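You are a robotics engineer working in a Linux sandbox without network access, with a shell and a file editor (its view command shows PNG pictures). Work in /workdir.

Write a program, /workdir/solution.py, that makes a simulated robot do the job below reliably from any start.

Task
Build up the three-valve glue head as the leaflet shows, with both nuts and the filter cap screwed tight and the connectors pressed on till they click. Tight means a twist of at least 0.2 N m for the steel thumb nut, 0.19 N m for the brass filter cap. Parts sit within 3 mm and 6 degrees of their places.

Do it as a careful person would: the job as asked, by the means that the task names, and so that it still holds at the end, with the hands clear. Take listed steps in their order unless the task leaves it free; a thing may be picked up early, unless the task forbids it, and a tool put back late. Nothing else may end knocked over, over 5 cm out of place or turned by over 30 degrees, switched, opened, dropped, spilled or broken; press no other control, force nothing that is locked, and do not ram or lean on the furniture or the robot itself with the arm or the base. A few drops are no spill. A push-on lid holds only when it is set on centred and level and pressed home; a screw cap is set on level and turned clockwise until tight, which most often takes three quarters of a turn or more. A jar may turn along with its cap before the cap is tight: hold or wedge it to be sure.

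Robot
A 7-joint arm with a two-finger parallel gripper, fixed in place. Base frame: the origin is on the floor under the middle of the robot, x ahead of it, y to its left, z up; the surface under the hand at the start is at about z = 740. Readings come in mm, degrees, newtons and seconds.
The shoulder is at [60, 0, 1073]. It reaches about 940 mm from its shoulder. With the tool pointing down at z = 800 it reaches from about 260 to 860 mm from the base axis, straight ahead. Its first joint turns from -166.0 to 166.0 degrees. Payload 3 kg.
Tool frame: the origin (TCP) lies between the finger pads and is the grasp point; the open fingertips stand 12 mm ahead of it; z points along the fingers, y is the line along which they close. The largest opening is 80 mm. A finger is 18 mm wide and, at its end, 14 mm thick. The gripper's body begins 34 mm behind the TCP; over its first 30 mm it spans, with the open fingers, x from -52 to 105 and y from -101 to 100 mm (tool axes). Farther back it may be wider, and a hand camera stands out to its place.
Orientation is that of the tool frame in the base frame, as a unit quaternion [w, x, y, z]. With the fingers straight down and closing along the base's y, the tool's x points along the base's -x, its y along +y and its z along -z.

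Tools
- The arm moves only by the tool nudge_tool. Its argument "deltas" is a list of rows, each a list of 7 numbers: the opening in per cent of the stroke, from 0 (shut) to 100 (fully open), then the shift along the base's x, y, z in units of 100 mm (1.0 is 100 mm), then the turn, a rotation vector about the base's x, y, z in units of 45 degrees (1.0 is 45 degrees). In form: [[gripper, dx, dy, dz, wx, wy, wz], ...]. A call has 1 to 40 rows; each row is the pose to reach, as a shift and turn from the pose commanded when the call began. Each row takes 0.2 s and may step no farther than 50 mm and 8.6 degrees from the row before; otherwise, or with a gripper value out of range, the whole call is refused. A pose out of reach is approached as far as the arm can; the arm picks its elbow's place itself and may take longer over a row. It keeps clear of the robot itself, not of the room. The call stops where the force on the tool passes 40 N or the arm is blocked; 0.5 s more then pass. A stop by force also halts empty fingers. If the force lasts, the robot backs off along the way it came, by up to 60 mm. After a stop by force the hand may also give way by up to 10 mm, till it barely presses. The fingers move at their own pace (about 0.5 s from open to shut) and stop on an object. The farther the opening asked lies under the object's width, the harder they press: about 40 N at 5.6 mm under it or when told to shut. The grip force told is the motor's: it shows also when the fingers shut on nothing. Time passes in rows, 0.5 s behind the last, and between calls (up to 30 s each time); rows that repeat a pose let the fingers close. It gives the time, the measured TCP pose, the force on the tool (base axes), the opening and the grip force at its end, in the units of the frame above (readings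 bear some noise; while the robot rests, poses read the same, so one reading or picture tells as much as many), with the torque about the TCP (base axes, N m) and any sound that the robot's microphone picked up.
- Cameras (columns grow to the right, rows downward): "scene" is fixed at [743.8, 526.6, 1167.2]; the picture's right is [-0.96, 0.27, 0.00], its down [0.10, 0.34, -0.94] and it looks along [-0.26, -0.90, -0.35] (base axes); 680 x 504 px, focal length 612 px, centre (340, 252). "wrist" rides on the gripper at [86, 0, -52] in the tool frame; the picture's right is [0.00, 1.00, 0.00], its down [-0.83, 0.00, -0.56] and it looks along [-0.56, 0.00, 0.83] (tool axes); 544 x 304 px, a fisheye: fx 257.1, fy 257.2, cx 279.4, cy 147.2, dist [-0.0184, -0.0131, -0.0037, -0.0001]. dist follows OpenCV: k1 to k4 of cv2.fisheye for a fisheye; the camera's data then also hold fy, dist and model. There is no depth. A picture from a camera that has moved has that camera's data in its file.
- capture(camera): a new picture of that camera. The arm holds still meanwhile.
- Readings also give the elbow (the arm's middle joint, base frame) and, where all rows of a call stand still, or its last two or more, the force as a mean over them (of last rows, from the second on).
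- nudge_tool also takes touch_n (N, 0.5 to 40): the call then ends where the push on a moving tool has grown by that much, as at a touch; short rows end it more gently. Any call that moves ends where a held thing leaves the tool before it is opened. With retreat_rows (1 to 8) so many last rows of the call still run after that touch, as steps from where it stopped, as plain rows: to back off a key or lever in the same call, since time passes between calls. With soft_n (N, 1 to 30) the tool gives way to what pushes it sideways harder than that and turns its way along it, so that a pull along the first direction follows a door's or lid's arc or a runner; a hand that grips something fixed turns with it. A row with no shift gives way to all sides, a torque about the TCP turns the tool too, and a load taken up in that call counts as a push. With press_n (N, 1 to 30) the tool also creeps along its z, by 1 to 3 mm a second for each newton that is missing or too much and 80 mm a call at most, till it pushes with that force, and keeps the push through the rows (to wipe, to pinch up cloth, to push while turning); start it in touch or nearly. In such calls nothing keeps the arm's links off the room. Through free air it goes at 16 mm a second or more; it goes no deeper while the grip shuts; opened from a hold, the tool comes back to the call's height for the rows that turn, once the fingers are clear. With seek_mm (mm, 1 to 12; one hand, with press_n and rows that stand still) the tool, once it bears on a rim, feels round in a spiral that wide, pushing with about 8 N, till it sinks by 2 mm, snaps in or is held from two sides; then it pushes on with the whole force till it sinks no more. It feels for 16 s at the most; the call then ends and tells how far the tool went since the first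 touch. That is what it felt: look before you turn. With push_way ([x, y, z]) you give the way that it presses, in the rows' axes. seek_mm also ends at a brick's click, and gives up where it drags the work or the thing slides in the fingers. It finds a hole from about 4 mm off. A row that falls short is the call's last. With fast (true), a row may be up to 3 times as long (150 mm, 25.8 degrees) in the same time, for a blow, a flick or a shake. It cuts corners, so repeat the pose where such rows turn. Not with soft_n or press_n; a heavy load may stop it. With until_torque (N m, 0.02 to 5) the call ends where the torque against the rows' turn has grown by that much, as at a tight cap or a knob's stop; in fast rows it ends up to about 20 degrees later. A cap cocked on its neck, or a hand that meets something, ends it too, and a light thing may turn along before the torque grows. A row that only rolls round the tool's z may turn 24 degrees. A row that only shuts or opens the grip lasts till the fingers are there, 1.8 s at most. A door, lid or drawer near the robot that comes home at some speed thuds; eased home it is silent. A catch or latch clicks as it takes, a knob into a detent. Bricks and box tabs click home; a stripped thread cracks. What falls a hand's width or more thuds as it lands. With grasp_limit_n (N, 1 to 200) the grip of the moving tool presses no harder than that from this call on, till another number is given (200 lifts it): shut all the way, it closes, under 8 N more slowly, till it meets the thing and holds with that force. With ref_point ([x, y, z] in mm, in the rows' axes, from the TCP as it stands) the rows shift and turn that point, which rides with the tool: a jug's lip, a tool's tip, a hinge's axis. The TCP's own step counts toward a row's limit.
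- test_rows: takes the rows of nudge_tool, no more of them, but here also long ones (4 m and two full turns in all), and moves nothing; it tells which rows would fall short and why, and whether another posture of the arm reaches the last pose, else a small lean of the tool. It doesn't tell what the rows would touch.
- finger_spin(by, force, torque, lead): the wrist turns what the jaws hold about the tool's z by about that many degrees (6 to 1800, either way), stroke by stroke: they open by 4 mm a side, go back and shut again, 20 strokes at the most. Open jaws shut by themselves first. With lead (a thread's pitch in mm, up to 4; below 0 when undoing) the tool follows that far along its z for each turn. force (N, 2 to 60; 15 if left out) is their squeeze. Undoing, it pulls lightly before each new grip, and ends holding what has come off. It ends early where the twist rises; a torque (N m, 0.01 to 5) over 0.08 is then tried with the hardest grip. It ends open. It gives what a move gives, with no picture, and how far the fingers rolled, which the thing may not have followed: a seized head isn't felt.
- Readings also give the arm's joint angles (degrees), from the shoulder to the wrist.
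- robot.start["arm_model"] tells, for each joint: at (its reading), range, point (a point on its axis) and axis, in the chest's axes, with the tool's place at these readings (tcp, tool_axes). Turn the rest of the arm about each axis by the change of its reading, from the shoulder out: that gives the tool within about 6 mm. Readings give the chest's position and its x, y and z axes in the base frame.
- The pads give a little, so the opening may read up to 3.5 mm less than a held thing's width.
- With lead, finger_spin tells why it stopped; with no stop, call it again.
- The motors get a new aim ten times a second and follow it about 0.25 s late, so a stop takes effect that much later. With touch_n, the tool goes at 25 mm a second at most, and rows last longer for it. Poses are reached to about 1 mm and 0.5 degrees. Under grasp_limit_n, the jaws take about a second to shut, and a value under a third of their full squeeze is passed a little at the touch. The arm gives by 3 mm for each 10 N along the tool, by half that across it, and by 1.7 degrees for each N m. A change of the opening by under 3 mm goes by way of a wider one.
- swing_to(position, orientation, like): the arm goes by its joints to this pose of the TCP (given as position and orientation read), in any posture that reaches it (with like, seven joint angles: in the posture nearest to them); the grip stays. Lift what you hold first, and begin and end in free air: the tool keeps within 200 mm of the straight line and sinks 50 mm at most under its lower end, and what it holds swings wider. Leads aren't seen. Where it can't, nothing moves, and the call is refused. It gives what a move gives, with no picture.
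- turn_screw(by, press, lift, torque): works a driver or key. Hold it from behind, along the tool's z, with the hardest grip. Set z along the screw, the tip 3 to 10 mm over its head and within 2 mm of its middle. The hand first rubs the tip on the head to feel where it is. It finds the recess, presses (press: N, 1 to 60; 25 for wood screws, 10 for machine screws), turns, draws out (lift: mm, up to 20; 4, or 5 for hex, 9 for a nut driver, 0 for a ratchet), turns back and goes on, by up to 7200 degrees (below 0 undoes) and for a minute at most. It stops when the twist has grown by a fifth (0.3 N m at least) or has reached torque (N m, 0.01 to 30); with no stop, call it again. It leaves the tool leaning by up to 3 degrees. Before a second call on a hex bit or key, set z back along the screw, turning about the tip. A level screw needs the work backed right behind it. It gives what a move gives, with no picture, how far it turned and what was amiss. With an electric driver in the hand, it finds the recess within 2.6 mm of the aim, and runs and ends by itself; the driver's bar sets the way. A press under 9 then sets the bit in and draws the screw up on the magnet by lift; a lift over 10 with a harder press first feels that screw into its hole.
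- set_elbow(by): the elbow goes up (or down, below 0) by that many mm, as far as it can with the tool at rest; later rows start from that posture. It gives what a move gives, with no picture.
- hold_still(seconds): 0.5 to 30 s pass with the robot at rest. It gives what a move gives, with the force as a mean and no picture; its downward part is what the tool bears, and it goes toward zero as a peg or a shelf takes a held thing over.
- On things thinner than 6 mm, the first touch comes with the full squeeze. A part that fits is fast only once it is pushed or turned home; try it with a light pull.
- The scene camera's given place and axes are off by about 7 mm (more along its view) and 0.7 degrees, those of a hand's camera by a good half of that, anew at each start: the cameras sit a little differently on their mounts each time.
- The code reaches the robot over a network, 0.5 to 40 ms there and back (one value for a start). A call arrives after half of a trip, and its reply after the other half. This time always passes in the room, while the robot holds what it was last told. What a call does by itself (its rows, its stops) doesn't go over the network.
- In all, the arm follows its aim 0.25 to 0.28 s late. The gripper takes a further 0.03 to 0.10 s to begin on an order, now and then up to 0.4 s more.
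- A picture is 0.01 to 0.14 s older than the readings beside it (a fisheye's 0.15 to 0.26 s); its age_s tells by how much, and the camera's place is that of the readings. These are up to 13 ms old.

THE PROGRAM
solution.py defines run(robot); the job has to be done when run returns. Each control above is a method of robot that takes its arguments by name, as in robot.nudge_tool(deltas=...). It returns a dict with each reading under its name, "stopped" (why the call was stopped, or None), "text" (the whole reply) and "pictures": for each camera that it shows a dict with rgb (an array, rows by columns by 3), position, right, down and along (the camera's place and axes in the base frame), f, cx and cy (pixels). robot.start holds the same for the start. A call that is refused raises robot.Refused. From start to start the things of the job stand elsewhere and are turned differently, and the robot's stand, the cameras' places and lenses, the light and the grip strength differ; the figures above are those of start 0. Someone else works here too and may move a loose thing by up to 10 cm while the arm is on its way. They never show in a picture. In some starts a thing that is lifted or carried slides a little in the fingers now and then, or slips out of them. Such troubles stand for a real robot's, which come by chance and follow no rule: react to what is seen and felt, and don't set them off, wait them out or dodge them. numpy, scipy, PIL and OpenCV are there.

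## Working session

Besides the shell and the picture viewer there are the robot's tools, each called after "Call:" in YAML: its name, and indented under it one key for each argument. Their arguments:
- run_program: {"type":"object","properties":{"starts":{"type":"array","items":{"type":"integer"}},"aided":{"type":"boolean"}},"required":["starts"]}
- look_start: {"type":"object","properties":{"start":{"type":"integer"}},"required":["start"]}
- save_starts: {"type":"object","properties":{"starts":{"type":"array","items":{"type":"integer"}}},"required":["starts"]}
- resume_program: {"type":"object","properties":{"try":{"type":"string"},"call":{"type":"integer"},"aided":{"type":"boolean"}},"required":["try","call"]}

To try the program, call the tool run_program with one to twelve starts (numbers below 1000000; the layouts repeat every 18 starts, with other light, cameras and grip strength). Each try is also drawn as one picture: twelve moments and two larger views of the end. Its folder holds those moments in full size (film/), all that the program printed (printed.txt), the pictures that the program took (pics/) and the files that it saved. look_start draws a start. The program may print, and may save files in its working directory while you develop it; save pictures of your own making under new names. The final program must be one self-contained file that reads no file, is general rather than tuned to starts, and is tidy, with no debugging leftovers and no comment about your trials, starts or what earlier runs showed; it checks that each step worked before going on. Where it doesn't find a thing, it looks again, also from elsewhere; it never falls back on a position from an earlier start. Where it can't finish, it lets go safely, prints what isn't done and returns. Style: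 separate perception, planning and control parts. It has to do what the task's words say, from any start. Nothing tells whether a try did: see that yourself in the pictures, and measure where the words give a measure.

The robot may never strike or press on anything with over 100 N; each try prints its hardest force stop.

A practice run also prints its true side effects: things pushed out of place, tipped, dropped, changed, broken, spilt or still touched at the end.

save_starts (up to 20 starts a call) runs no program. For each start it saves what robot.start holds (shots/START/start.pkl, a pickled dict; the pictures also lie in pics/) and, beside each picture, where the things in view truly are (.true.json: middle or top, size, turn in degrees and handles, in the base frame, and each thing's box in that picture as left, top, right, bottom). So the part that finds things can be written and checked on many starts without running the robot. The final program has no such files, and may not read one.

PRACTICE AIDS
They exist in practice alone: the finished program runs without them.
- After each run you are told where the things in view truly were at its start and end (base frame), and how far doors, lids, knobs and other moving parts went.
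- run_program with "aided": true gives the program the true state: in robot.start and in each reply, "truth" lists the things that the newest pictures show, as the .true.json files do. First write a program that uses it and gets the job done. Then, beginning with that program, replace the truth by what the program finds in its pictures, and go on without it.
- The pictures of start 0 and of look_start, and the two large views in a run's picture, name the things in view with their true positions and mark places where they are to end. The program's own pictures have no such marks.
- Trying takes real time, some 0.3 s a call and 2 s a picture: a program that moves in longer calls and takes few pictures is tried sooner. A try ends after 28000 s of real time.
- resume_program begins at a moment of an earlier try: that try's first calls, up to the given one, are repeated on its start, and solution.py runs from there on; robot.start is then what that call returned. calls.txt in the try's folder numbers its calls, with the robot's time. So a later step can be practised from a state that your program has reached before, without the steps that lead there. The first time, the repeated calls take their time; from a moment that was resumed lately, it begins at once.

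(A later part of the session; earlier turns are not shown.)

```bash
cd /workdir/dev; cat p4_bench.py p5_plan.py
```

```text
# ----------------------------------------------------------------------------------------------
# Perception: what stands where on the bench
# ----------------------------------------------------------------------------------------------

# Which of the six numbers of a twist are free for a thing on a level, and for one between the pads (tool frame).
ON_LEVEL = np.array([1, 1, 0, 0, 0, 1.0])
BETWEEN_PADS = np.array([1, 0, 1, 0, 1, 0.0])


def bench_bearing(view):
    """The direction in which the view shows the table top within the arm's reach, or None."""
    points = lattice(range(-700, 701, 20), range(-700, 701, 20), [TABLE])
    points = points[np.abs(np.hypot(points[:, 0], points[:, 1]) - 500) < 200]
    pixels = view.project(points)
    green = sample(view.maps['table'], pixels) * view.frames(pixels)
    return bearing(green @ points) if green.sum() > 100 else None


def find_manifold(views):
    """Seeks the manifold's bright top, then slides the whole shape along it, either way round, to fit the edges."""
    evidence = Evidence('deck', views, [])
    spots = evidence.hints(np.eye(4), 900, 900, TABLE + DECK, lambda p: abs(np.hypot(p[..., 0], p[..., 1]) - 580) < 280)
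    best, found = 0.2, None
    for score, deck in evidence.matches(spots, [Rest('deck')], TABLE + DECK)[:4]:
        fit(deck, views, 10 * ON_LEVEL, off=10)
        middle = deck.shape.middle[0]
        for slide, flip in itertools.product(range(-40, 41, 10), (0, 180)):
            body = Body('manifold', deck.pose @ shift(middle + slide) @ turn(Z, flip) @ shift(-middle, 0, -DECK))
            merit = fit(body, views, 10 * ON_LEVEL, off=8) ** 2 * (score + 0.3)
            if merit > best:
                best, found = merit, body
    return found


def align_camera(close, wide, manifold):
    """Learns how the camera sits, and the manifold's exact place, from close views all round it and wider ones.

    Gives the share of the manifold's outline that then lies on edges in the close views.
    """
    usable = []
    for view in close:
        trials = [Body('manifold', shift(*offset) @ manifold.pose) for offset in lattice(*[range(-18, 19, 9)] * 2, [0])]
        shares = [fit(body, [view], (8, 8, 4, 0.5, 0.5, 1.5), off=6) for body in trials]
        best = trials[int(np.argmax(shares))]
        if fit(best, [view], (8, 8, 4, 0.5, 0.5, 1.5)) > 0.45:
            view.wobble = inverse(view.pose) @ manifold.pose @ inverse(best.pose) @ view.pose
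            usable.append(view)
    if len(usable) < 3:
        return 0.0
    calibrate(usable, [manifold], [15 * ON_LEVEL], spans=(2, 4, 3, 2))
    calibrate(usable + wide, [manifold], [15 * ON_LEVEL], spans=(3, 2, 1.5))
    return fit(manifold, usable, 0 * ON_LEVEL, off=0)


def find_leaflet(views, manifold):
    """Seeks the leaflet behind the manifold by its lower border: paper on the inside of it, table on the outside."""
    def border(grow):
        half = LEAFLET_HALF_WIDTH + grow
        return np.vstack([lattice(np.linspace(-half, half, 15), [0], [-grow]), lattice((-half, half), [0], (20, 45, 70))])

    def votes_for(colour, grow, yaw):
        points = apply(manifold.pose, places[:, None] + apply(turn(Z, yaw) @ LEAFLET_LEAN, border(grow)))
        return np.array([sample(view.maps[colour] * view.free([manifold]), view.project(points),
                                border=cv2.BORDER_CONSTANT) for view in views])

    places = lattice(range(-300, 351, 8), range(100, 451, 6), [0])
    best, found = 0.5, None
    for yaw in np.arange(-24, 25, 2):
        votes = (votes_for('thing', -7, yaw) * votes_for('table', 7, yaw)).max(0).mean(1)
        if votes.max() > best:
            best, found = votes.max(), Body('leaflet', manifold.pose @ shift(*places[votes.argmax()]) @ turn(Z, yaw))
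    return found if found and fit(found, views, 10 * ON_LEVEL, [manifold], off=8) > 0.3 else None


def map_ground(views, frame, known):
    """Heights over the table, on a 5 mm grid in the frame, of the walls and of whatever else no known body explains.

    A room is convex, so there is no wall between the robot and the table top that was seen.
    Also gives where on that grid a part may lie.
    """
    pitch = 5
    size = np.array(Room.SIZE) // pitch
    cells = lattice(range(size[0]), range(size[1]), [0]) * pitch + (*Room.LOW + pitch / 2, 0)
    layers = [np.dstack([view.maps['table'], view.maps['thing']]) * view.free(known)[..., None] for view in views]

    def votes(height):
        points = apply(frame, cells + height * Z).reshape(*size, 3)
        return sum(sample(layer, view.project(points), border=cv2.BORDER_CONSTANT) > 0.6
                   for view, layer in zip(views, layers))

    def hull(spots):
        return cv2.fillConvexPoly(np.zeros(size, np.uint8), cv2.convexHull(np.int32(spots[:, ::-1])), 1) > 0

    green, other = np.moveaxis(votes(0), 2, 0)
    labels = ndimage.label(ndimage.binary_opening(green > 2 * other, iterations=3))[0]
    top = np.argwhere(labels == 1 + np.bincount(labels.ravel(), minlength=2)[1:].argmax())
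    stand = (apply(inverse(frame), SHOULDER + 200 * spokes(12))[:, :2] - Room.LOW) / pitch
    clutter = (other > 0) & hull(top)
    bulky = ndimage.binary_dilation(ndimage.binary_opening(clutter & (green == 0), iterations=7), iterations=5)
    ground = np.zeros(size)
    for seen, assumed, breadth in ((0, 30, 2), (30, 60, 2), (60, 120, 5), (120, 280, 7)):
        clutter = ndimage.binary_opening(clutter & (votes(seen)[..., 0] == 0), iterations=breadth)
        ground[clutter] = assumed
    ground[~hull(np.vstack([top, stand]))] = 1000
    return ground, ndimage.binary_erosion(hull(top), iterations=2) & ~bulky


def look_alikes(body):
    """The body, and poses of it that a rough match of silhouettes does not tell from its own."""
    moves = [np.eye(4)]
    if body.kind in ('bar', 'rack'):
        moves += [shift(x) for x in (-20, -10, 10, 20)]
    elif body.kind in PERIODS and tilt_of(body.pose) % 170 < 20:
        moves += [turn(Z, yaw) for yaw in (90, 180, 270)]
    return [Body(body.kind, body.pose @ move) for move in moves]


def refit(body, views, others, starts, doubt, frame=None):
    """The best fit of the body from several first poses, and the share of its outline that found an edge."""
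    trials = [Body(body.kind, start) for start in starts]
    shares = [fit(trial, views, doubt, others, off=3, frame=frame) for trial in trials]
    best = int(np.argmax(np.array(shares) - 0.05 * (np.arange(len(shares)) > 0)))
    return trials[best], shares[best]


def slide_in_hand(body, view, others):
    """How a held body has slid between the pads, as a move in the tool's frame; None if it has stayed put."""
    def trial(move, doubt):
        frame = view.tool @ move
        moved = Body(body.kind, frame @ inverse(view.tool) @ body.pose)
        share = fit(moved, [view], doubt, others, frame=frame)
        slide = twist_of(inverse(view.tool) @ moved.pose @ inverse(body.pose) @ view.tool) * BETWEEN_PADS
        return share - 0.003 * abs(slide[4]) - 0.01 * np.linalg.norm(slide[:3]), slide

    still = trial(np.eye(4), (0.5, 0.7, 0.5, 0.1, 0.5, 0.5))[0]
    best, slide = max((trial(shift(x, 0, z) @ turn(Y, pitch), (1.5, 0.7, 1.5, 0.1, 3, 0.5))
                       for x, z, pitch in lattice((-5, 0, 5), (-4, 0, 4, 8), range(-24, 25, 8))), key=lambda t: t[0])
    return nudged(np.eye(4), slide) if best > max(0.35, still + 0.1) else None


class Bench:
    """What is known of the things on the bench.

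    fitted: the bodies on their seats, by kind and number of the seat.
    suspects: for each kind, places where a picture hinted at one without showing it for sure.
    """
    SEARCH_ORDER = ('bar', 'cap', 'tube', 'seal', 'rack', 'coil', 'connector', 'nut', 'filter', 'plunger')
    CONVINCING, CONFIRMING, SUSPICIOUS = 0.45, 0.33, 0.2

    def __init__(self, manifold, leaflet, views):
        self.manifold, self.leaflet = manifold, leaflet
        self.loose, self.fitted, self.suspects = [], {}, {}
        self.chart(views)

    @property
    def bodies(self):
        return [self.manifold, self.leaflet, *self.loose, *self.fitted.values()]

    def besides(self, body):
        return [other for other in self.bodies if other is not body]

    def chart(self, views):
        self.ground, self.top = map_ground(views, self.manifold.pose, self.bodies)

    def room(self, without=None):
        return Room(self.manifold.pose, self.ground, self.besides(without))

    def seat(self, kind, index):
        if kind == 'connector':
            return self.fitted['coil', index].pose @ SOCKET
        return self.manifold.pose @ PARTS[kind].seats[index]

    def on_table(self, points):
        cells = (apply(inverse(self.manifold.pose), points)[..., :2] - Room.LOW) // 5
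        cells = np.clip(cells.astype(int), 0, np.subtract(self.top.shape, 1))
        return self.top[cells[..., 0], cells[..., 1]]

    def of_kind(self, kind):
        return [b for b in self.loose if b.kind == kind]

    def missing(self, kind):
        count = len(PARTS[kind].seats) if kind in PARTS else 1
        return count - sum(b.kind == kind for b in self.bodies)

    def is_clear(self, body):
        """Whether the body's core lies outside all that is known."""
        core = (body.points + 2 * body.middle) / 3
        return all(other.shape.clearance(apply(inverse(other.pose), core)).min() > 0 for other in self.bodies)

    def confirm(self, body, views):
        """Takes the exact place of a loose body from the views. False if they don't show it there."""
        others = self.besides(body)
        evidence, trials = Evidence(body.kind, views, others), look_alikes(body)
        merits = [evidence.merit(trial, fit(trial, views, (2, 2, 0, 0, 0, 4), others)) for trial in trials]
        best = int(np.argmax(np.array(merits) - 0.05 * (np.arange(len(trials)) > 0)))
        if merits[best] > self.CONFIRMING:
            body.pose = trials[best].pose
        return merits[best] > self.CONFIRMING

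    def review(self, views):
        """Forgets the loose things that the views have in plain sight and do not show where they were."""
        for body in list(self.loose):
            clear = [view for view in views if view.scale(body.middle) > 0.7
                     and view.sees(body.points[body.points[:, 2] >= body.middle[2]], self.besides(body)).mean() > 0.9]
            if clear and not self.confirm(body, clear):
                self.loose.remove(body)

    def candidates(self, kind, views, area, spins, level):
        """Bodies of the kind that the views show in the area, each with its merit, the best first."""
        evidence = Evidence(kind, views, self.bodies)
        rests = [Rest(kind, spin) for spin in spins]
        spots = evidence.hints(*area, level + np.mean([rest.height for rest in rests]), self.on_table)
        tried, found = [], []
        for _, match in evidence.matches(spots, rests, level):
            same = any(np.linalg.norm(match.middle - b.middle) < 5 and abs(match.pose[2] - b.pose[2]).max() < 0.1
                       for b in tried)
            if not same and len(tried) < 3 * len(rests) + 3 * self.missing(kind):
                tried.append(match)
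                for body in look_alikes(match):
                    if fit(body, views, (5, 5, 0, 0, 0, 10), self.bodies, off=4) > 0.3:
                        found.append((evidence.merit(body, fit(body, views, 3 * ON_LEVEL, self.bodies)), body))
        return sorted(found, key=lambda entry: -entry[0])

    def search(self, views, area, tumbled=False):
        """Adds the missing things that the views show in the area (a frame and two half widths)."""
        for kind in self.SEARCH_ORDER:
            if kind == 'plunger':
                self.stock_rack(views)
            spins = [np.eye(4)] * (kind != 'plunger') + (PARTS[kind].lies if tumbled and kind in PARTS else [])
            if self.missing(kind) and spins:
                for merit, body in self.candidates(kind, views, area, spins, TABLE):
                    if merit > self.SUSPICIOUS and self.missing(kind) and self.is_clear(body):
                        if merit > self.CONVINCING:
                            self.loose.append(body)
                        else:
                            self.suspects.setdefault(kind, []).append(body.middle)

    def stock_rack(self, views):
        for rack, slot in itertools.product(self.of_kind('rack'), RACK_SLOTS):
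            body = Body('plunger', rack.pose @ slot)
            if self.missing('plunger') and all(distance(b.pose, body.pose) > 10 for b in self.of_kind('plunger')):
                if fit(body, views, ON_LEVEL, self.bodies, off=2) > 0.5:
                    self.loose.append(body)

    def on_seat(self, kind, index, views):
        """The part as the views show it on or just over its seat, or None."""
        seat = self.seat(kind, index)
        body, share = refit(Body(kind, seat), views, self.bodies, [shift(z=up) @ seat for up in (0, 4, 8, 12)],
                            (0.5, 0.5, 3, 1.5, 1.5, 4), seat)
        return body if share > 0.42 else None

    def sits_right(self, body, index):
        error = twist_of(inverse(self.seat(body.kind, index)) @ body.pose)
        twisted = body.kind in PERIODS and abs(error[5]) > 2.5
        return not twisted and np.linalg.norm(error[:3]) < 2.2 and np.linalg.norm(error[3:5]) < 4.5

    def enter(self, body, index):
        """Counts the body as fitted. A coil keeps the turn that it was seen to have, for its connector's sake."""
        seat = self.seat(body.kind, index)
        twist = twist_of(inverse(seat) @ body.pose)[5] if body.kind == 'coil' else 0
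        self.fitted[body.kind, index] = Body(body.kind, seat @ turn(Z, twist))

    def locate_coil(self, index, view, held):
        coil = self.fitted['coil', index]
        seen, share = refit(coil, [view], [*self.besides(coil), held], [coil.pose], (0.5, 0.5, 0.2, 0.2, 0.2, 2), coil.pose)
        if share > 0.4:
            coil.pose = seen.pose

# ----------------------------------------------------------------------------------------------
# Planning: reach, room, routes and grasps
# ----------------------------------------------------------------------------------------------

SHOULDER = np.array([60.0, 0.0, 1073.0])
UPPER_ARM, FOREARM, WRIST_BACK, WRIST_ASIDE = 326.6, 392.8, 207.0, 88.0
DOWN = np.diag([-1.0, 1.0, -1.0, 1.0])
ROLL_RANGE = (-207.0, 117.0)
BITE, SNUG = 6.0, 8.0
FINGERTIPS = np.array([[-9.0, 0, 12], [9, 0, 12]])
WRIST_BALL = 72 * unit(lattice((-2, -1, 0, 1, 2), (-2, -1, 0, 1, 2), (-2, -1)))


def stance_of(pose):
    """A tool pose as six numbers: its place, its lean from straight down and its roll, as the last joint counts it."""
    along = pose[:3, 2]
    lean = unit([along[1], -along[0], 0]) * angle_between(along, -Z)
    roll = bearing(pose[:3, 3] - SHOULDER) - yaw_of(turn(lean, -1) @ pose @ DOWN)
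    return np.r_[pose[:3, 3], lean[:2], wrap(roll + 45) - 45]


def pose_of(stance):
    yaw = bearing(stance[:3] - SHOULDER) - stance[5]
    return shift(*stance[:3]) @ turn([*stance[3:5], 0], 1) @ turn(Z, yaw) @ DOWN


def wrist_of(pose):
    along = pose[:3, 2]
    flange = pose[:3, 3] - WRIST_BACK * along
    out = flange - SHOULDER
    out[2] = max(out[2], -0.3 * np.hypot(*out[:2]))
    return flange - WRIST_ASIDE * unit(out - (out @ along) * along)


def strain(pose):
    """How awkward a tool pose is for the arm: 0 at ease, infinite out of reach."""
    line = wrist_of(pose) - SHOULDER
    stretch, aside = np.linalg.norm(line), np.hypot(*line[:2])
    if stretch > UPPER_ARM + FOREARM - 1.5 or aside < 170:
        return np.inf
    roll = stance_of(pose)[5]
    dip = np.arccos(np.clip((stretch ** 2 + FOREARM ** 2 - UPPER_ARM ** 2) / (2 * stretch * FOREARM), -1, 1))
    pitch = bearing([pose[:2, 2] @ line[:2] / aside, pose[2, 2]])
    bend = bearing([aside, line[2]]) - np.degrees(dip) - 12 - pitch
    if bend < -15 or not ROLL_RANGE[0] < roll < ROLL_RANGE[1]:
        return np.inf
    excess = np.maximum(0, [stretch - 690, stretch - 706, 15 - bend, abs(roll + 45) - 115, abs(roll + 45) - 142])
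    return float(excess @ (0.5, 2, 0.5, 0.25, 1.5))


class Room:
    """The heights of all that stands on and round the bench, as a map in the manifold's frame with 1 mm cells."""
    LOW, SIZE = np.array([-800, -700]), (1600, 1300)
    MARGINS = {6: 0.0, 4: 4.0, 2: 16.0, 1: 30.0, 0: 45.0}
    TRAVEL_MARGIN, TALLEST_LOOSE = 10, 50.0

    def __init__(self, frame, ground, bodies):
        self.frame, self.back = frame, inverse(frame)
        self.heights = cv2.resize(np.float32(ground), self.SIZE[::-1], interpolation=cv2.INTER_NEAREST)
        self.layers = {}
        for body in bodies:
            for solid in body.shape.solids:
                self.stamp(solid, self.back @ body.pose)

    def stamp(self, solid, pose):
        corners = apply(pose, solid.corners)
        spots = corners[:, :2] - self.LOW
        low = np.clip(np.floor(spots.min(0)).astype(int), 0, np.subtract(self.SIZE, 1))
        high = np.clip(np.ceil(spots.max(0)).astype(int) + 1, low + 1, self.SIZE)
        inside = np.zeros(high - low, np.uint8)
        cv2.fillConvexPoly(inside, cv2.convexHull(np.int32((spots - low)[:, ::-1] * 16)), 1, cv2.LINE_8, 4)
        x, y = np.ogrid[low[0]:high[0], low[1]:high[1]]
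        roof = np.full(inside.shape, corners[:, 2].max())
        for plane in solid.planes:
            normal = pose[:3, :3] @ plane[:3]
            if normal[2] > 0.3:
                offset = plane[3] + normal @ (pose[:3, 3] - (*self.LOW, 0))
                roof = np.minimum(roof, (offset - normal[0] * x - normal[1] * y) / normal[2])
        patch = self.heights[low[0]:high[0], low[1]:high[1]]
        np.maximum(patch, roof * inside, out=patch)

    def grown(self, margin):
        if margin not in self.layers:
            disc = cv2.getStructuringElement(cv2.MORPH_ELLIPSE, (2 * margin + 1,) * 2)
            self.layers[margin] = cv2.dilate(self.heights, disc)
        return self.layers[margin]

    def cloud(self, pose, points):
        """The map cells and the heights of points that ride with the tool, and of the arm's wrist."""
        local = np.vstack([apply(self.back @ pose, points), apply(self.back, wrist_of(pose) + WRIST_BALL)])
        cells = np.clip((local[:, :2] - self.LOW + 0.5).astype(int), 0, np.subtract(self.SIZE, 1))
        return tuple(cells.T), local[:, 2]

    def cramp(self, pose, points):
        """A cost that grows as the way straight down to the pose gets narrow; infinite where it is blocked."""
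        cells, heights = self.cloud(pose, points)
        cost = np.inf
        for margin in sorted(self.MARGINS):
            if (self.grown(margin)[cells] > heights).any():
                break
            cost = self.MARGINS[margin]
        return cost

    def safe_height(self, pose, points):
        """The least height of the tool at which it can travel there, also over a part that was moved unseen."""
        cells, heights = self.cloud(pose, points)
        under = np.maximum(self.grown(self.TRAVEL_MARGIN)[cells], self.TALLEST_LOOSE)
        return pose[2, 3] + (under - heights).max() + self.TRAVEL_MARGIN

    def clearings(self, top, near):
        """Spots on the table top (a mask with 5 mm cells) with much room round them and at an easy reach."""
        room = cv2.distanceTransform(np.uint8((self.heights[::5, ::5] < 2) & top), cv2.DIST_L2, 5) * 5
        cells = np.argwhere(room > 40)
        spots = apply(self.frame, np.c_[cells * 5 + self.LOW, np.zeros(len(cells))])
        reach = np.hypot(*(spots - SHOULDER)[:, :2].T)
        merit = (np.minimum(room[tuple(cells.T)], 140) - 0.5 * np.maximum(0, np.abs(reach - 520) - 90)
                 - 0.04 * np.linalg.norm(spots - near, axis=1))
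        chosen = []
        while len(chosen) < 4 and merit.max(initial=-np.inf) > -np.inf:
            chosen.append(spots[merit.argmax()])
            merit[np.linalg.norm(spots - chosen[-1], axis=1) < 70] = -np.inf
        return chosen


def route(start, goal, room, points):
    """Legs from start to goal: straight up, across no higher than need be, straight down. None if there is no way."""
    a, b = stance_of(start), stance_of(goal)
    length = np.hypot(*(b - a)[:2]) + 2 * (abs(b[5] - a[5]) + 2 * np.hypot(*(b - a)[3:5]))
    if length < 6:
        return [[start, goal]]
    along = np.linspace(0, length, int(length / 10) + 2)
    for pull in (0, 80, 160, 260):
        stances = a + np.outer(along / length, b - a)
        inward = unit((SHOULDER - stances[:, :3]) * (1, 1, 0))
        stances[:, :3] += inward * pull * np.sin(np.pi * along / length)[:, None]
        needs = np.array([room.safe_height(pose_of(s), points) for s in stances])
        slope = 0.7 * np.maximum(0, np.abs(along - along[:, None]) - 25)
        stances[:, 2] = np.maximum(stances[:, 2], (needs - slope).max(1))
        across = [pose_of(s) for s in stances]
        if stances[:, 2].max() < TABLE + 520 and all(np.isfinite(strain(p)) for p in across[2:-2]):
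            return [[start, across[0]], across, [across[-1], goal]]
    return None


def outlook(camera, target, span, roll, pitch):
    """The tool pose from which the hand camera sees the target from so far off, clear of the fingers.

    camera: its pose in the tool frame. pitch: how far the hand tips to make it look more steeply down.
    """
    pose = turn(Z, bearing(target - SHOULDER) - roll) @ turn(Y, pitch) @ DOWN
    return shift(*target - apply(pose @ camera, span * unit([0, -0.08, 1]))) @ pose
```

```bash
cd /workdir/dev; cat p5b_grasp.py p6_arm.py d_run.py vw.py
```

```text
def fanned(kind):
    """The turns about its z that leave a part the same."""
    return [turn(Z, yaw) for yaw in range(0, 360, PERIODS.get(kind, 5))]


@functools.lru_cache(None)
def holds_of(kind):
    """Each way to hold a kind of part, as the tool's pose in its frame and the grip; from above first."""
    holds = []
    for lean, grip in itertools.product(sorted(range(-180, 180, 5), key=abs), PARTS[kind].grips):
        hold = grip.frame @ turn(Y, lean) @ DOWN @ shift(z=-BITE)
        if SHAPES[kind].clearance(apply(hold, hand_points(round(grip.width + SNUG)))).min() > 0:
            holds.append((hold, grip))
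    return holds


def slant(pose):
    """The cost of a tool pose that leans, or whose fingers do not close along a level line."""
    lean, skew = angle_between(pose[:3, 2], -Z), abs(angle_between(pose[:3, 1], Z) - 90)
    return 0.6 * lean + 3 * skew if lean < 56 and skew < 16 else np.inf


def nearest_rest(kind, pose):
    """The rest into which a part settles from the pose, as its tilt, and how far it has to tip for that."""
    def tip(spin):
        return angle_between(spin[2, :3], pose[2, :3]) if kind in PERIODS else abs(tilt_of(spin) - tilt_of(pose))

    spin = min([np.eye(4)] * (kind != 'plunger') + PARTS[kind].lies, key=tip)
    return tilt_of(spin), tip(spin)


class Grasp:
    """A pose of the tool at a part, with the opening of the fingers there and its cost."""

    def __init__(self, pose=None, opening=0, cost=np.inf):
        self.pose, self.opening, self.cost = pose, opening, cost


class Transfer:
    """One carry of a body: its grip, the tool's pose in its frame, and the grasps where it is taken and left."""

    def __init__(self, body=None, grip=None, hold=None, take=Grasp(), leave=Grasp()):
        self.body, self.grip, self.hold, self.take, self.leave = body, grip, hold, take, leave
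        self.cost = take.cost + leave.cost


class Planner:
    """Plans how a loose body gets to its seat. barred: tool poses that have proved to be out of reach."""
    DETOUR = 200.0

    def __init__(self, bench, body, seat, barred):
        self.bench, self.body, self.seat, self.barred = bench, body, seat, barred
        self.kind, self.part = body.kind, PARTS[body.kind]
        self.room = bench.room(without=body)

    def plan(self):
        """A transfer straight to the seat, or else one that leaves the part lying better."""
        direct = self.direct()
        return direct if direct.cost < np.inf else self.by_way_of_table()

    def choose(self, options, width, plays, roll=-45.0, pull=0.03):
        """The best grasp among poses with their costs. plays: how much wider than the part the fingers may open."""
        best = Grasp()
        options = [(cost + slant(pose), pose) for cost, pose in options]
        options = [(cost + strain(pose) + pull * abs(stance_of(pose)[5] - roll), pose)
                   for cost, pose in options if cost < np.inf]
        for cost, pose in sorted(options, key=lambda option: option[0]):
            if cost >= best.cost:
                break
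            if not any(distance(pose, bar) < 30 and np.linalg.norm(gap(pose, bar)[1]) < 9 for bar in self.barred):
                for rank, play in enumerate(plays):
                    opening = round(width + play)
                    total = cost + 8 * rank + self.room.cramp(pose, hand_points(opening))
                    best = min(best, Grasp(pose, opening, total), key=lambda grasp: grasp.cost)
        return best

    def taking(self, hold, grip):
        """The best grasp with the hold where the part is, and the hold that it gives with the fingertips off the ground.

        The hand may come askew to a part with flat sides, which then turns into the closing pads.
        """
        best, held, floor = Grasp(), None, self.body.points[:, 2].min() + 1
        options = []
        for spin in fanned(self.kind):
            pose = self.body.pose @ spin @ hold
            if pose[2, 2] < -0.5:
                lift = max(0.0, floor - apply(pose, FINGERTIPS)[:, 2].min())
                options += [(grip.cost + 2 * lift, shift(z=lift) @ pose)] * bool(lift < 6.5)
        for askew in (0, 10, -10, 20, -20) if self.kind in PERIODS else (0,):
            if 4 * abs(askew) < best.cost:
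                pivot = shift(*(self.body.pose @ grip.frame)[:3, 3])
                swing = pivot @ turn(Z, askew) @ inverse(pivot)
                take = self.choose([(cost + 4 * abs(askew), swing @ pose) for cost, pose in options], grip.width,
                                   (2 * SNUG + abs(askew) / 3,) + (SNUG,) * (askew == 0))
                if take.cost < best.cost:
                    best, held = take, inverse(swing @ self.body.pose) @ take.pose
        return best, held

    def seating(self, hold, grip, roll):
        """The best grasp with which the part, so held, is put on its seat."""
        if (self.part.thread or self.kind == 'connector') and angle_between(hold[:3, 2], -Z) > 2.5:
            return Grasp()
        options = [(0.0, self.seat @ spin @ hold) for spin in fanned(self.kind)]
        return self.choose(options, grip.width, (SNUG, SNUG - 3), *((-160.0, 0.15) if self.part.thread else (roll,)))

    def direct(self):
        best = Transfer()
        for hold, grip in holds_of(self.kind):
            if slant(hold) + grip.cost < best.cost:
                take, held = self.taking(hold, grip)
                if take.cost + slant(hold) < best.cost:
                    leave = self.seating(held, grip, stance_of(take.pose)[5])
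                    best = min(best, Transfer(self.body, grip, held, take, leave), key=lambda t: t.cost)
        return best

    def lowerings(self, hold, grip):
        """Tool poses over the origin from which the part, so held, settles on a level, with their costs."""
        found = []
        for lean in range(-55, 56, 5):
            tool = turn(Y, lean) @ DOWN
            tilt, tip = nearest_rest(self.kind, tool @ inverse(hold))
            height = -apply(tool @ inverse(hold), self.body.shape.corners)[:, 2].min()
            fall = max(0.0, 1.5 - height - apply(tool, hand_points(round(grip.width)))[:, 2].min())
            if fall < 9:
                cost = self.DETOUR + 150 * round(tilt / 90) + 3 * (tip + fall) + 200 * (tip > 21)
                found.append((cost, shift(z=height + fall) @ tool))
        return sorted(found, key=lambda option: option[0] + slant(option[1]))

    def laying(self, hold, grip):
        """The best grasp with which the part, so held, is set down where there is room, as upright as may be."""
        best = Grasp()
        for cost, tool in self.lowerings(hold, grip):
            if cost + slant(tool) < best.cost:
                poses = [shift(*spot) @ turn(Z, yaw) @ tool for spot in self.clearings for yaw in range(0, 360, 15)]
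                leave = self.choose([(cost + self.prospect(pose @ inverse(hold)), pose) for pose in poses],
                                    grip.width, (2 * SNUG,))
                best = min(best, leave, key=lambda grasp: grasp.cost)
        return best

    def by_way_of_table(self):
        options, best = [], Transfer()
        for hold, grip in holds_of(self.kind):
            take, held = self.taking(hold, grip)
            for cost, tool in self.lowerings(held, grip)[:1] if take.cost < np.inf else ():
                options.append((take.cost + cost + slant(tool), grip, held, take))
        for least, grip, held, take in sorted(options, key=lambda option: option[0]):
            if least < best.cost:
                best = min(best, Transfer(self.body, grip, held, take, self.laying(held, grip)), key=lambda t: t.cost)
        return best

    def clearings(self):
        return self.room.clearings(self.bench.top, self.body.place)

    def upright_holds(self):
        return [(hold, grip) for hold, grip in holds_of(self.kind)
                if slant(hold) < 1 and self.seating(hold, grip, -45.0).cost < np.inf]

    def prospect(self, pose):
        """How awkward it will be to take the part again from the pose."""
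        if tilt_of(pose) > 45:
            tipping = shift(*pose[:3, 3]) @ turn(Z, bearing(pose[:3, 2])) @ turn(Y, 45) @ DOWN
            return min(100.0, strain(tipping))
        if self.kind not in PERIODS:
            return 0.0
        return min([100.0] + [grip.cost + strain(pose @ spin @ hold)
                              for hold, grip in self.upright_holds for spin in fanned(self.kind)])


def free_sweep(room, pose, points):
    """The longest span of rolls through which the upright hand turns at the pose without touching anything."""
    rolls = np.arange(-170.0, 81.0, 5.0)
    stance = stance_of(pose)[:5]
    labels, count = ndimage.label([room.cramp(pose_of(np.r_[stance, roll]), points) <= Room.MARGINS[4] for roll in rolls])
    if not count:
        return 0.0, 0.0
    span = rolls[labels == 1 + np.bincount(labels)[1:].argmax()]
    return span[0], span[-1]

# ----------------------------------------------------------------------------------------------
# Control: moving the arm
# ----------------------------------------------------------------------------------------------


class Trouble(Exception):
    """A step that did not work out."""


class OutOfReach(Trouble):
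    """The arm cannot get to a pose; nothing has moved."""


class Slip(Trouble):
    """The part has left the fingers."""


def paced(poses, step, angle=8.0):
    """Rows along the poses (the first is where the tool is), none longer than step or turning more than angle."""
    gaps = [np.linalg.norm(gap(a, b), axis=1) for a, b in zip(poses, poses[1:])]
    clock = np.r_[0, np.cumsum([max(move / step, spin / angle) + 1e-6 for move, spin in gaps])]
    marks = np.interp(np.linspace(0, clock[-1], int(clock[-1]) + 2)[1:], clock, np.arange(len(poses)))
    firsts = np.minimum(marks.astype(int), len(poses) - 2)
    return [between(poses[k], poses[k + 1], mark - k) for k, mark in zip(firsts, marks)]


class Arm:
    """The arm, the gripper and the hand camera. Moves are reckoned from the pose as it was last read."""
    COMPLIANCE = np.array([0.15, 0.15, 0.3])

    def __init__(self, robot):
        self.robot = robot
        self.reading = robot.start
        self.opening = self.width
        self.mount = Mount()
        self.camera = inverse(self.pose) @ View(robot.start['pictures']['wrist']).told
        self.loaded = False
        self.clicks = 0

    @property
    def pose(self):
        w, x, y, z = self.reading['orientation']
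        pose = shift(*self.reading['position'])
        pose[:3, :3] = Rotation.from_quat([x, y, z, w]).as_matrix()
        return pose

    @property
    def width(self):
        return float(self.reading['width'])

    @property
    def force(self):
        return np.array(self.reading.get('mean force', self.reading['wrist_force']), float)

    def rows(self, start, poses):
        grip = float(np.clip(self.opening / 0.8, 0, 100))
        return [[grip, *map(float, np.r_[move / 100, spin / 45])] for move, spin in (gap(start, p) for p in poses)]

    def send(self, poses, **options):
        """Runs the rows, in as many calls as they need. False if one was stopped."""
        start = self.pose
        while poses:
            turned = np.cumsum([np.linalg.norm(gap(a, b)[1]) for a, b in zip([start, *poses], poses[:40])])
            count = max(1, np.count_nonzero(turned < 170))
            try:
                self.reading = self.robot.nudge_tool(deltas=self.rows(start, poses[:count]), **options)
            except self.robot.Refused as refusal:
                raise Trouble(f'a move was refused ({refusal})') from refusal
            self.clicks += 'snap' in str(self.reading.get('heard'))
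            if self.loaded and (self.width < 4 or 'left the tool' in str(self.reading['stopped'])):
                raise Slip('the part slipped out of the fingers')
            if self.reading['stopped']:
                return False
            start, poses = poses[count - 1], poses[count:]
        return True

    def move(self, goal, step=20.0, rest=0, **options):
        return self.send(paced([self.pose, goal], step) + [goal] * rest, **options)

    def rise(self, height, step=15.0, **options):
        return self.move(shift(z=height) @ self.pose, step, **options)

    def reaches(self, legs):
        """Asks the robot whether it can run along the legs."""
        poses = paced([self.pose, *itertools.chain(*legs)], 80, 25)[:39] + [legs[-1][-1]]
        return 'would fall short' not in self.robot.test_rows(deltas=self.rows(self.pose, poses))['text']

    def follow(self, legs):
        """Runs the legs of a route, slowly on the way up and down, and comes to rest at their ends."""
        speeds = (15, 25 if self.loaded else 42, 15) if len(legs) == 3 else (15,)
        rows = []
        for leg, speed in zip(legs, speeds):
            if len(leg) > 2 or distance(*leg) > 1 or len(legs) == 1:
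                rows += paced(leg, speed) + [leg[-1]]
        if not self.send(rows + rows[-1:]):
            raise Trouble(f'the arm was stopped on its way ({self.reading["stopped"]})')

    def settle(self, goal, slack=0.45):
        """Takes out the small error with which a pose is reached."""
        for _ in range(6):
            move, spin = gap(self.pose, goal)
            if np.hypot(*move[:2]) < slack and abs(move[2]) < 2 * slack and np.linalg.norm(spin) < 0.7:
                return
            if np.linalg.norm(self.force) > 6 or not self.move(between(self.pose, goal, 0.85), 10, rest=1):
                return

    def unload(self, keep=0.0):
        """Gives way to the force on the tool, so that nothing springs when the fingers open. keep: a push to leave."""
        if 'mean force' not in self.reading:
            self.send([self.pose] * 3)
        for _ in range(4):
            excess, axes = self.force - keep * Z, self.pose[:3, :3]
            if np.linalg.norm(excess) < 4:
                return
            self.move(shift(*0.8 * axes @ (self.COMPLIANCE * (excess @ axes))) @ self.pose, 3, rest=3)

    def squeeze(self, force):
        self.opening = 0.0
        self.send([self.pose] * 2, grasp_limit_n=force)

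    def open(self, width):
        self.opening, self.loaded = width, False
        self.send([self.pose] * 2)

    def look(self):
        reply = self.robot.capture(camera='wrist')
        return View(reply['pictures']['wrist'], self.mount, self.pose, self.width)
# development wrapper: logs, saved views, checkpoints
exec(open('/workdir/dev/d_head.py').read())
import inspect,traceback
T0=time.time();LOG=open('log.txt','w',buffering=1);STATE={'calls':0,'views':0,'bench':None}
def log(*a): print('[%4d %4.0fs]'%(STATE['calls'],time.time()-T0),*a,file=LOG)
def local(p):
    b=STATE['bench'];return p if b is None else apply(inverse(b.manifold.pose),p)
def callers(): return '<'.join(f.function for f in inspect.stack(0)[2:9] if f.function not in ('send','wrapped','call','run','install','build','attempt','<module>','main','_run_code','_run_module_code','run_path','_run_module_as_main','<listcomp>'))
class Proxy:
    def __init__(s,robot): s.r=robot;s.start=robot.start;s.Refused=robot.Refused
    def __getattr__(s,name):
        def call(**kw):
            STATE['calls']+=1
            r=getattr(s.r,name)(**kw);STATE['truth']=r.get('truth') or STATE.get('truth');STATE['reply']=r
            if name in('nudge_tool','hold_still','swing_to','finger_spin'):
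                extra=' / '.join(l for l in r['text'].split('\n') if not l.startswith(('t:','position','orientation','wrist_force','torque','width','finger_force','joint','elbow','chest','truth','mean force','stops so far')))
                log('   %-28s n%-2d p%s q7 %.0f F%s Tz %.2f w %.1f g %.0f t %.0f'%(callers()[:28],len(kw.get('deltas',())),np.round(local(r['position']),1),r['joint angles'][6],np.round(r.get('mean force',r['wrist_force']),0),r['torque'][2],r['width'],r['finger_force'],r['t']),{k:v for k,v in kw.items() if k!='deltas'} or '',extra.replace('the force on the tool','force').replace('; the commanded pose is now the measured one','').replace('; the commanded pose now lies on the row\'s line, as far along as the tool got','')[:170])
            return r
        return call
def _look(self):
    r=self.robot.capture(camera='wrist');pic=r['pictures']['wrist'];STATE['views']+=1;name='v%03d'%STATE['views']
    pickle.dump(dict(pic=dict(pic),p=self.pose[:3,3],R=self.pose[:3,:3],width=self.width,truth=r.get('truth'),who=callers(),mount=(self.mount.correction,self.mount.zoom),
        bodies=[(b.kind,b.pose) for b in STATE['bench'].bodies] if STATE['bench'] else None,held=(STATE['builder'].handler.held,STATE['builder'].handler.hold) if STATE.get('builder') and STATE['builder'].handler.held else None),open(name+'.pkl','wb'))
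    log('  view',name,callers());return View(pic,self.mount,self.pose,self.width)
Arm.look=_look
def spy(owner,name,after):
    old=owner[name] if isinstance(owner,dict) else getattr(owner,name)
    def wrapped(*a,**k):
        r=old(*a,**k);after(r,*a,**k);return r
    owner.__setitem__(name,wrapped) if isinstance(owner,dict) else setattr(owner,name,wrapped)
NAMES=dict(filter='screen')
def true_of(body):
    T=[t for t in STATE.get('truth') or [] if NAMES.get(body.kind,body.kind) in t['name']]
    if not T: return ''
    t=min(T,key=lambda t:np.linalg.norm(t['centre']-body.middle))
    if np.linalg.norm(t['centre']-body.middle)>45: return '(no truth near)'
    return 'truth-seen %s tilt %s dyaw %.0f'%(np.round(t['centre']-body.middle,1),t['tilt'],wrap(t['yaw']-yaw_of(body.pose),PERIODS.get(body.kind,1e-6)))
spy(globals(),'refit',lambda r,body,*a,**k:log('  refit',callers()[:24],body.kind,'share %.2f'%r[1],np.round(twist_of(inverse(body.pose)@r[0].pose),1),true_of(r[0])))
MERITS=[]
spy(Evidence,'merit',lambda r,s,b,share:MERITS.append('%.2f(%.2f)'%(r,share)) if 'confirm' in callers() else None)
spy(Bench,'confirm',lambda r,s,b,v:(log('  confirm',callers()[:20],b.kind,np.round(local(b.middle)),r,*MERITS,true_of(b)),MERITS.clear()))
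spy(globals(),'slide_in_hand',lambda r,b,v,o:log('  slide',b.kind,r if r is None else np.round(twist_of(r),1),true_of(b)))
spy(Arm,'reaches',lambda r,*a:r or log('  UNREACHABLE',callers()[:30],np.round(stance_of(a[1][-1][-1])),'strain %.0f'%strain(a[1][-1][-1]),STATE['reply']['text'][:400].replace('\n',' / ')))
spy(Bench,'candidates',lambda r,s,kind,*a:log('  candidates',kind,[('%.2f'%m,np.round(local(b.middle)),round(tilt_of(b.pose))) for m,b in r[:4]]))
spy(Bench,'__init__',lambda r,s,*a:STATE.update(bench=s))
spy(Builder,'__init__',lambda r,s,*a:STATE.update(builder=s))
def show(t):
    f=lambda g:'roll %4.0f lean %2.0f op %d c %3.0f'%(stance_of(g.pose)[5],angle_between(g.pose[:3,2],-Z),g.opening,g.cost)
    return '%s at %s tilt %.0f: '%(t.body.kind,np.round(local(t.body.middle)),tilt_of(t.body.pose))+f(t.take)+' -> '+f(t.leave)+(' seat' if t.leave.cost<200 else ' TABLE')
spy(Builder,'choose',lambda r,*a:log('PLAN',show(r)))
def checkpoint(builder,name):
    b=builder.bench;P=lambda x:(x.kind,x.pose)
    pickle.dump(dict(man=b.manifold.pose,leaf=b.leaflet.pose,loose=[P(x) for x in b.loose],fitted={k:x.pose for k,x in b.fitted.items()},ground=np.float16(b.ground),top=b.top,
        mount=(builder.arm.mount.correction,builder.arm.mount.zoom),camera=builder.arm.camera,opening=builder.arm.opening,held=(builder.handler.held,builder.handler.hold,builder.handler.held and PARTS[builder.handler.held].grips.index(builder.handler.grip)),last_seen=builder.handler.last_seen),open('cp%d.pkl'%STATE['calls'],'wb'))
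    log('CHECKPOINT',name)
_attempt=Builder.attempt
def attempt(self,kind,index):
    checkpoint(self,'%s %d'%(kind,index))
    try: return _attempt(self,kind,index)
    except Trouble as e: log('TROUBLE',kind,index,e);raise
Builder.attempt=attempt
def restore(robot,path):
    r=pickle.load(open(path,'rb'));arm=Arm.__new__(Arm);arm.robot=robot;arm.reading=robot.start;arm.loaded=False;arm.clicks=0;arm.mount=Mount()
    arm.mount.correction,arm.mount.zoom=r['mount'];arm.camera=r['camera'];arm.opening=r['opening']
    if 'position' not in robot.start: arm.reading=robot.hold_still(seconds=0.5)
    b=Bench.__new__(Bench);b.manifold=Body('manifold',r['man']);b.leaflet=Body('leaflet',r['leaf']);b.loose=[Body(k,p) for k,p in r['loose']]
    b.fitted={k:Body(k[0],p) for k,p in r['fitted'].items()};b.ground=np.float64(r['ground']);b.top=r['top'];STATE['bench']=b
    STATE['calls']+=int(path.split('cp')[-1][:-4])
    look=Lookout(arm);look.bench=b;builder=Builder(arm,look);b.suspects={};builder.handler.held,builder.handler.hold,g=r.get('held',(None,None,None));builder.handler.grip=builder.handler.held and PARTS[builder.handler.held].grips[g];arm.loaded=bool(builder.handler.held);builder.handler.last_seen=r['last_seen'];return builder
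_run=run
def run(robot):
    try: _run(Proxy(robot))
    except Exception: log(traceback.format_exc());raise
    finally: log('END')
exec(open('/workdir/dev/d_head.py').read())
def lv(run,n):
    f='/workdir/runs/%s/v%03d.pkl'%(run,n);r=pickle.load(open(f,'rb'));m=Mount();m.correction,m.zoom=r['mount'];v=mkview(f,m)
    v.bodies=[Body(k,p) for k,p in r['bodies'] or []];v.held=r['held'] and Body(r['held'][0],v.tool@inverse(r['held'][1]));v.who=r['who'];return v
if __name__=='__main__':
    ims=[];sc=float(os.environ.get('SC',2));h=int(os.environ.get('H',90))
    for n in sys.argv[2:]:
        v=lv(sys.argv[1],int(n));B=[v.held] if v.held else v.bodies[:1]+v.bodies[2:]
        if os.environ.get('RAW'): B=[]
        im=overlay(v,B,sc,(v.held.middle if v.held else apply(v.tool,(0,0,50)),h) if h else None,v.bodies+B).copy()
        cv2.putText(im,n+' '+v.who[:14],(3,14),0,.5,(0,255,255),1);ims.append(im)
    grid(ims,int(os.environ.get('C',4)))
def lcp(run,call):
    r=pickle.load(open('/workdir/runs/%s/cp%d.pkl'%(run,call),'rb'))
    b=Bench.__new__(Bench);b.manifold=Body('manifold',r['man']);b.leaflet=Body('leaflet',r['leaf']);b.loose=[Body(k,p) for k,p in r['loose']]
    b.fitted={k:Body(k[0],p) for k,p in r['fitted'].items()};b.ground=np.float64(r['ground']);b.top=r['top'];b.mount=r['mount'];return b
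def lvs(run,ns,b):
    V=[lv(run,n) for n in ns]
    for v in V: v.mount.correction,v.mount.zoom=b.mount
    return V
def picture(bench,f=.4):
    im=np.uint8(np.clip(np.sqrt(bench.room().heights)*13,0,255));im=cv2.cvtColor(im,cv2.COLOR_GRAY2BGR)
    im[...,1]=np.maximum(im[...,1],60*cv2.resize(np.uint8(bench.top),Room.SIZE[::-1],interpolation=0))
    return cv2.resize(np.ascontiguousarray(im.transpose(1,0,2)[::-1]),None,fx=f,fy=f,interpolation=cv2.INTER_AREA)
```

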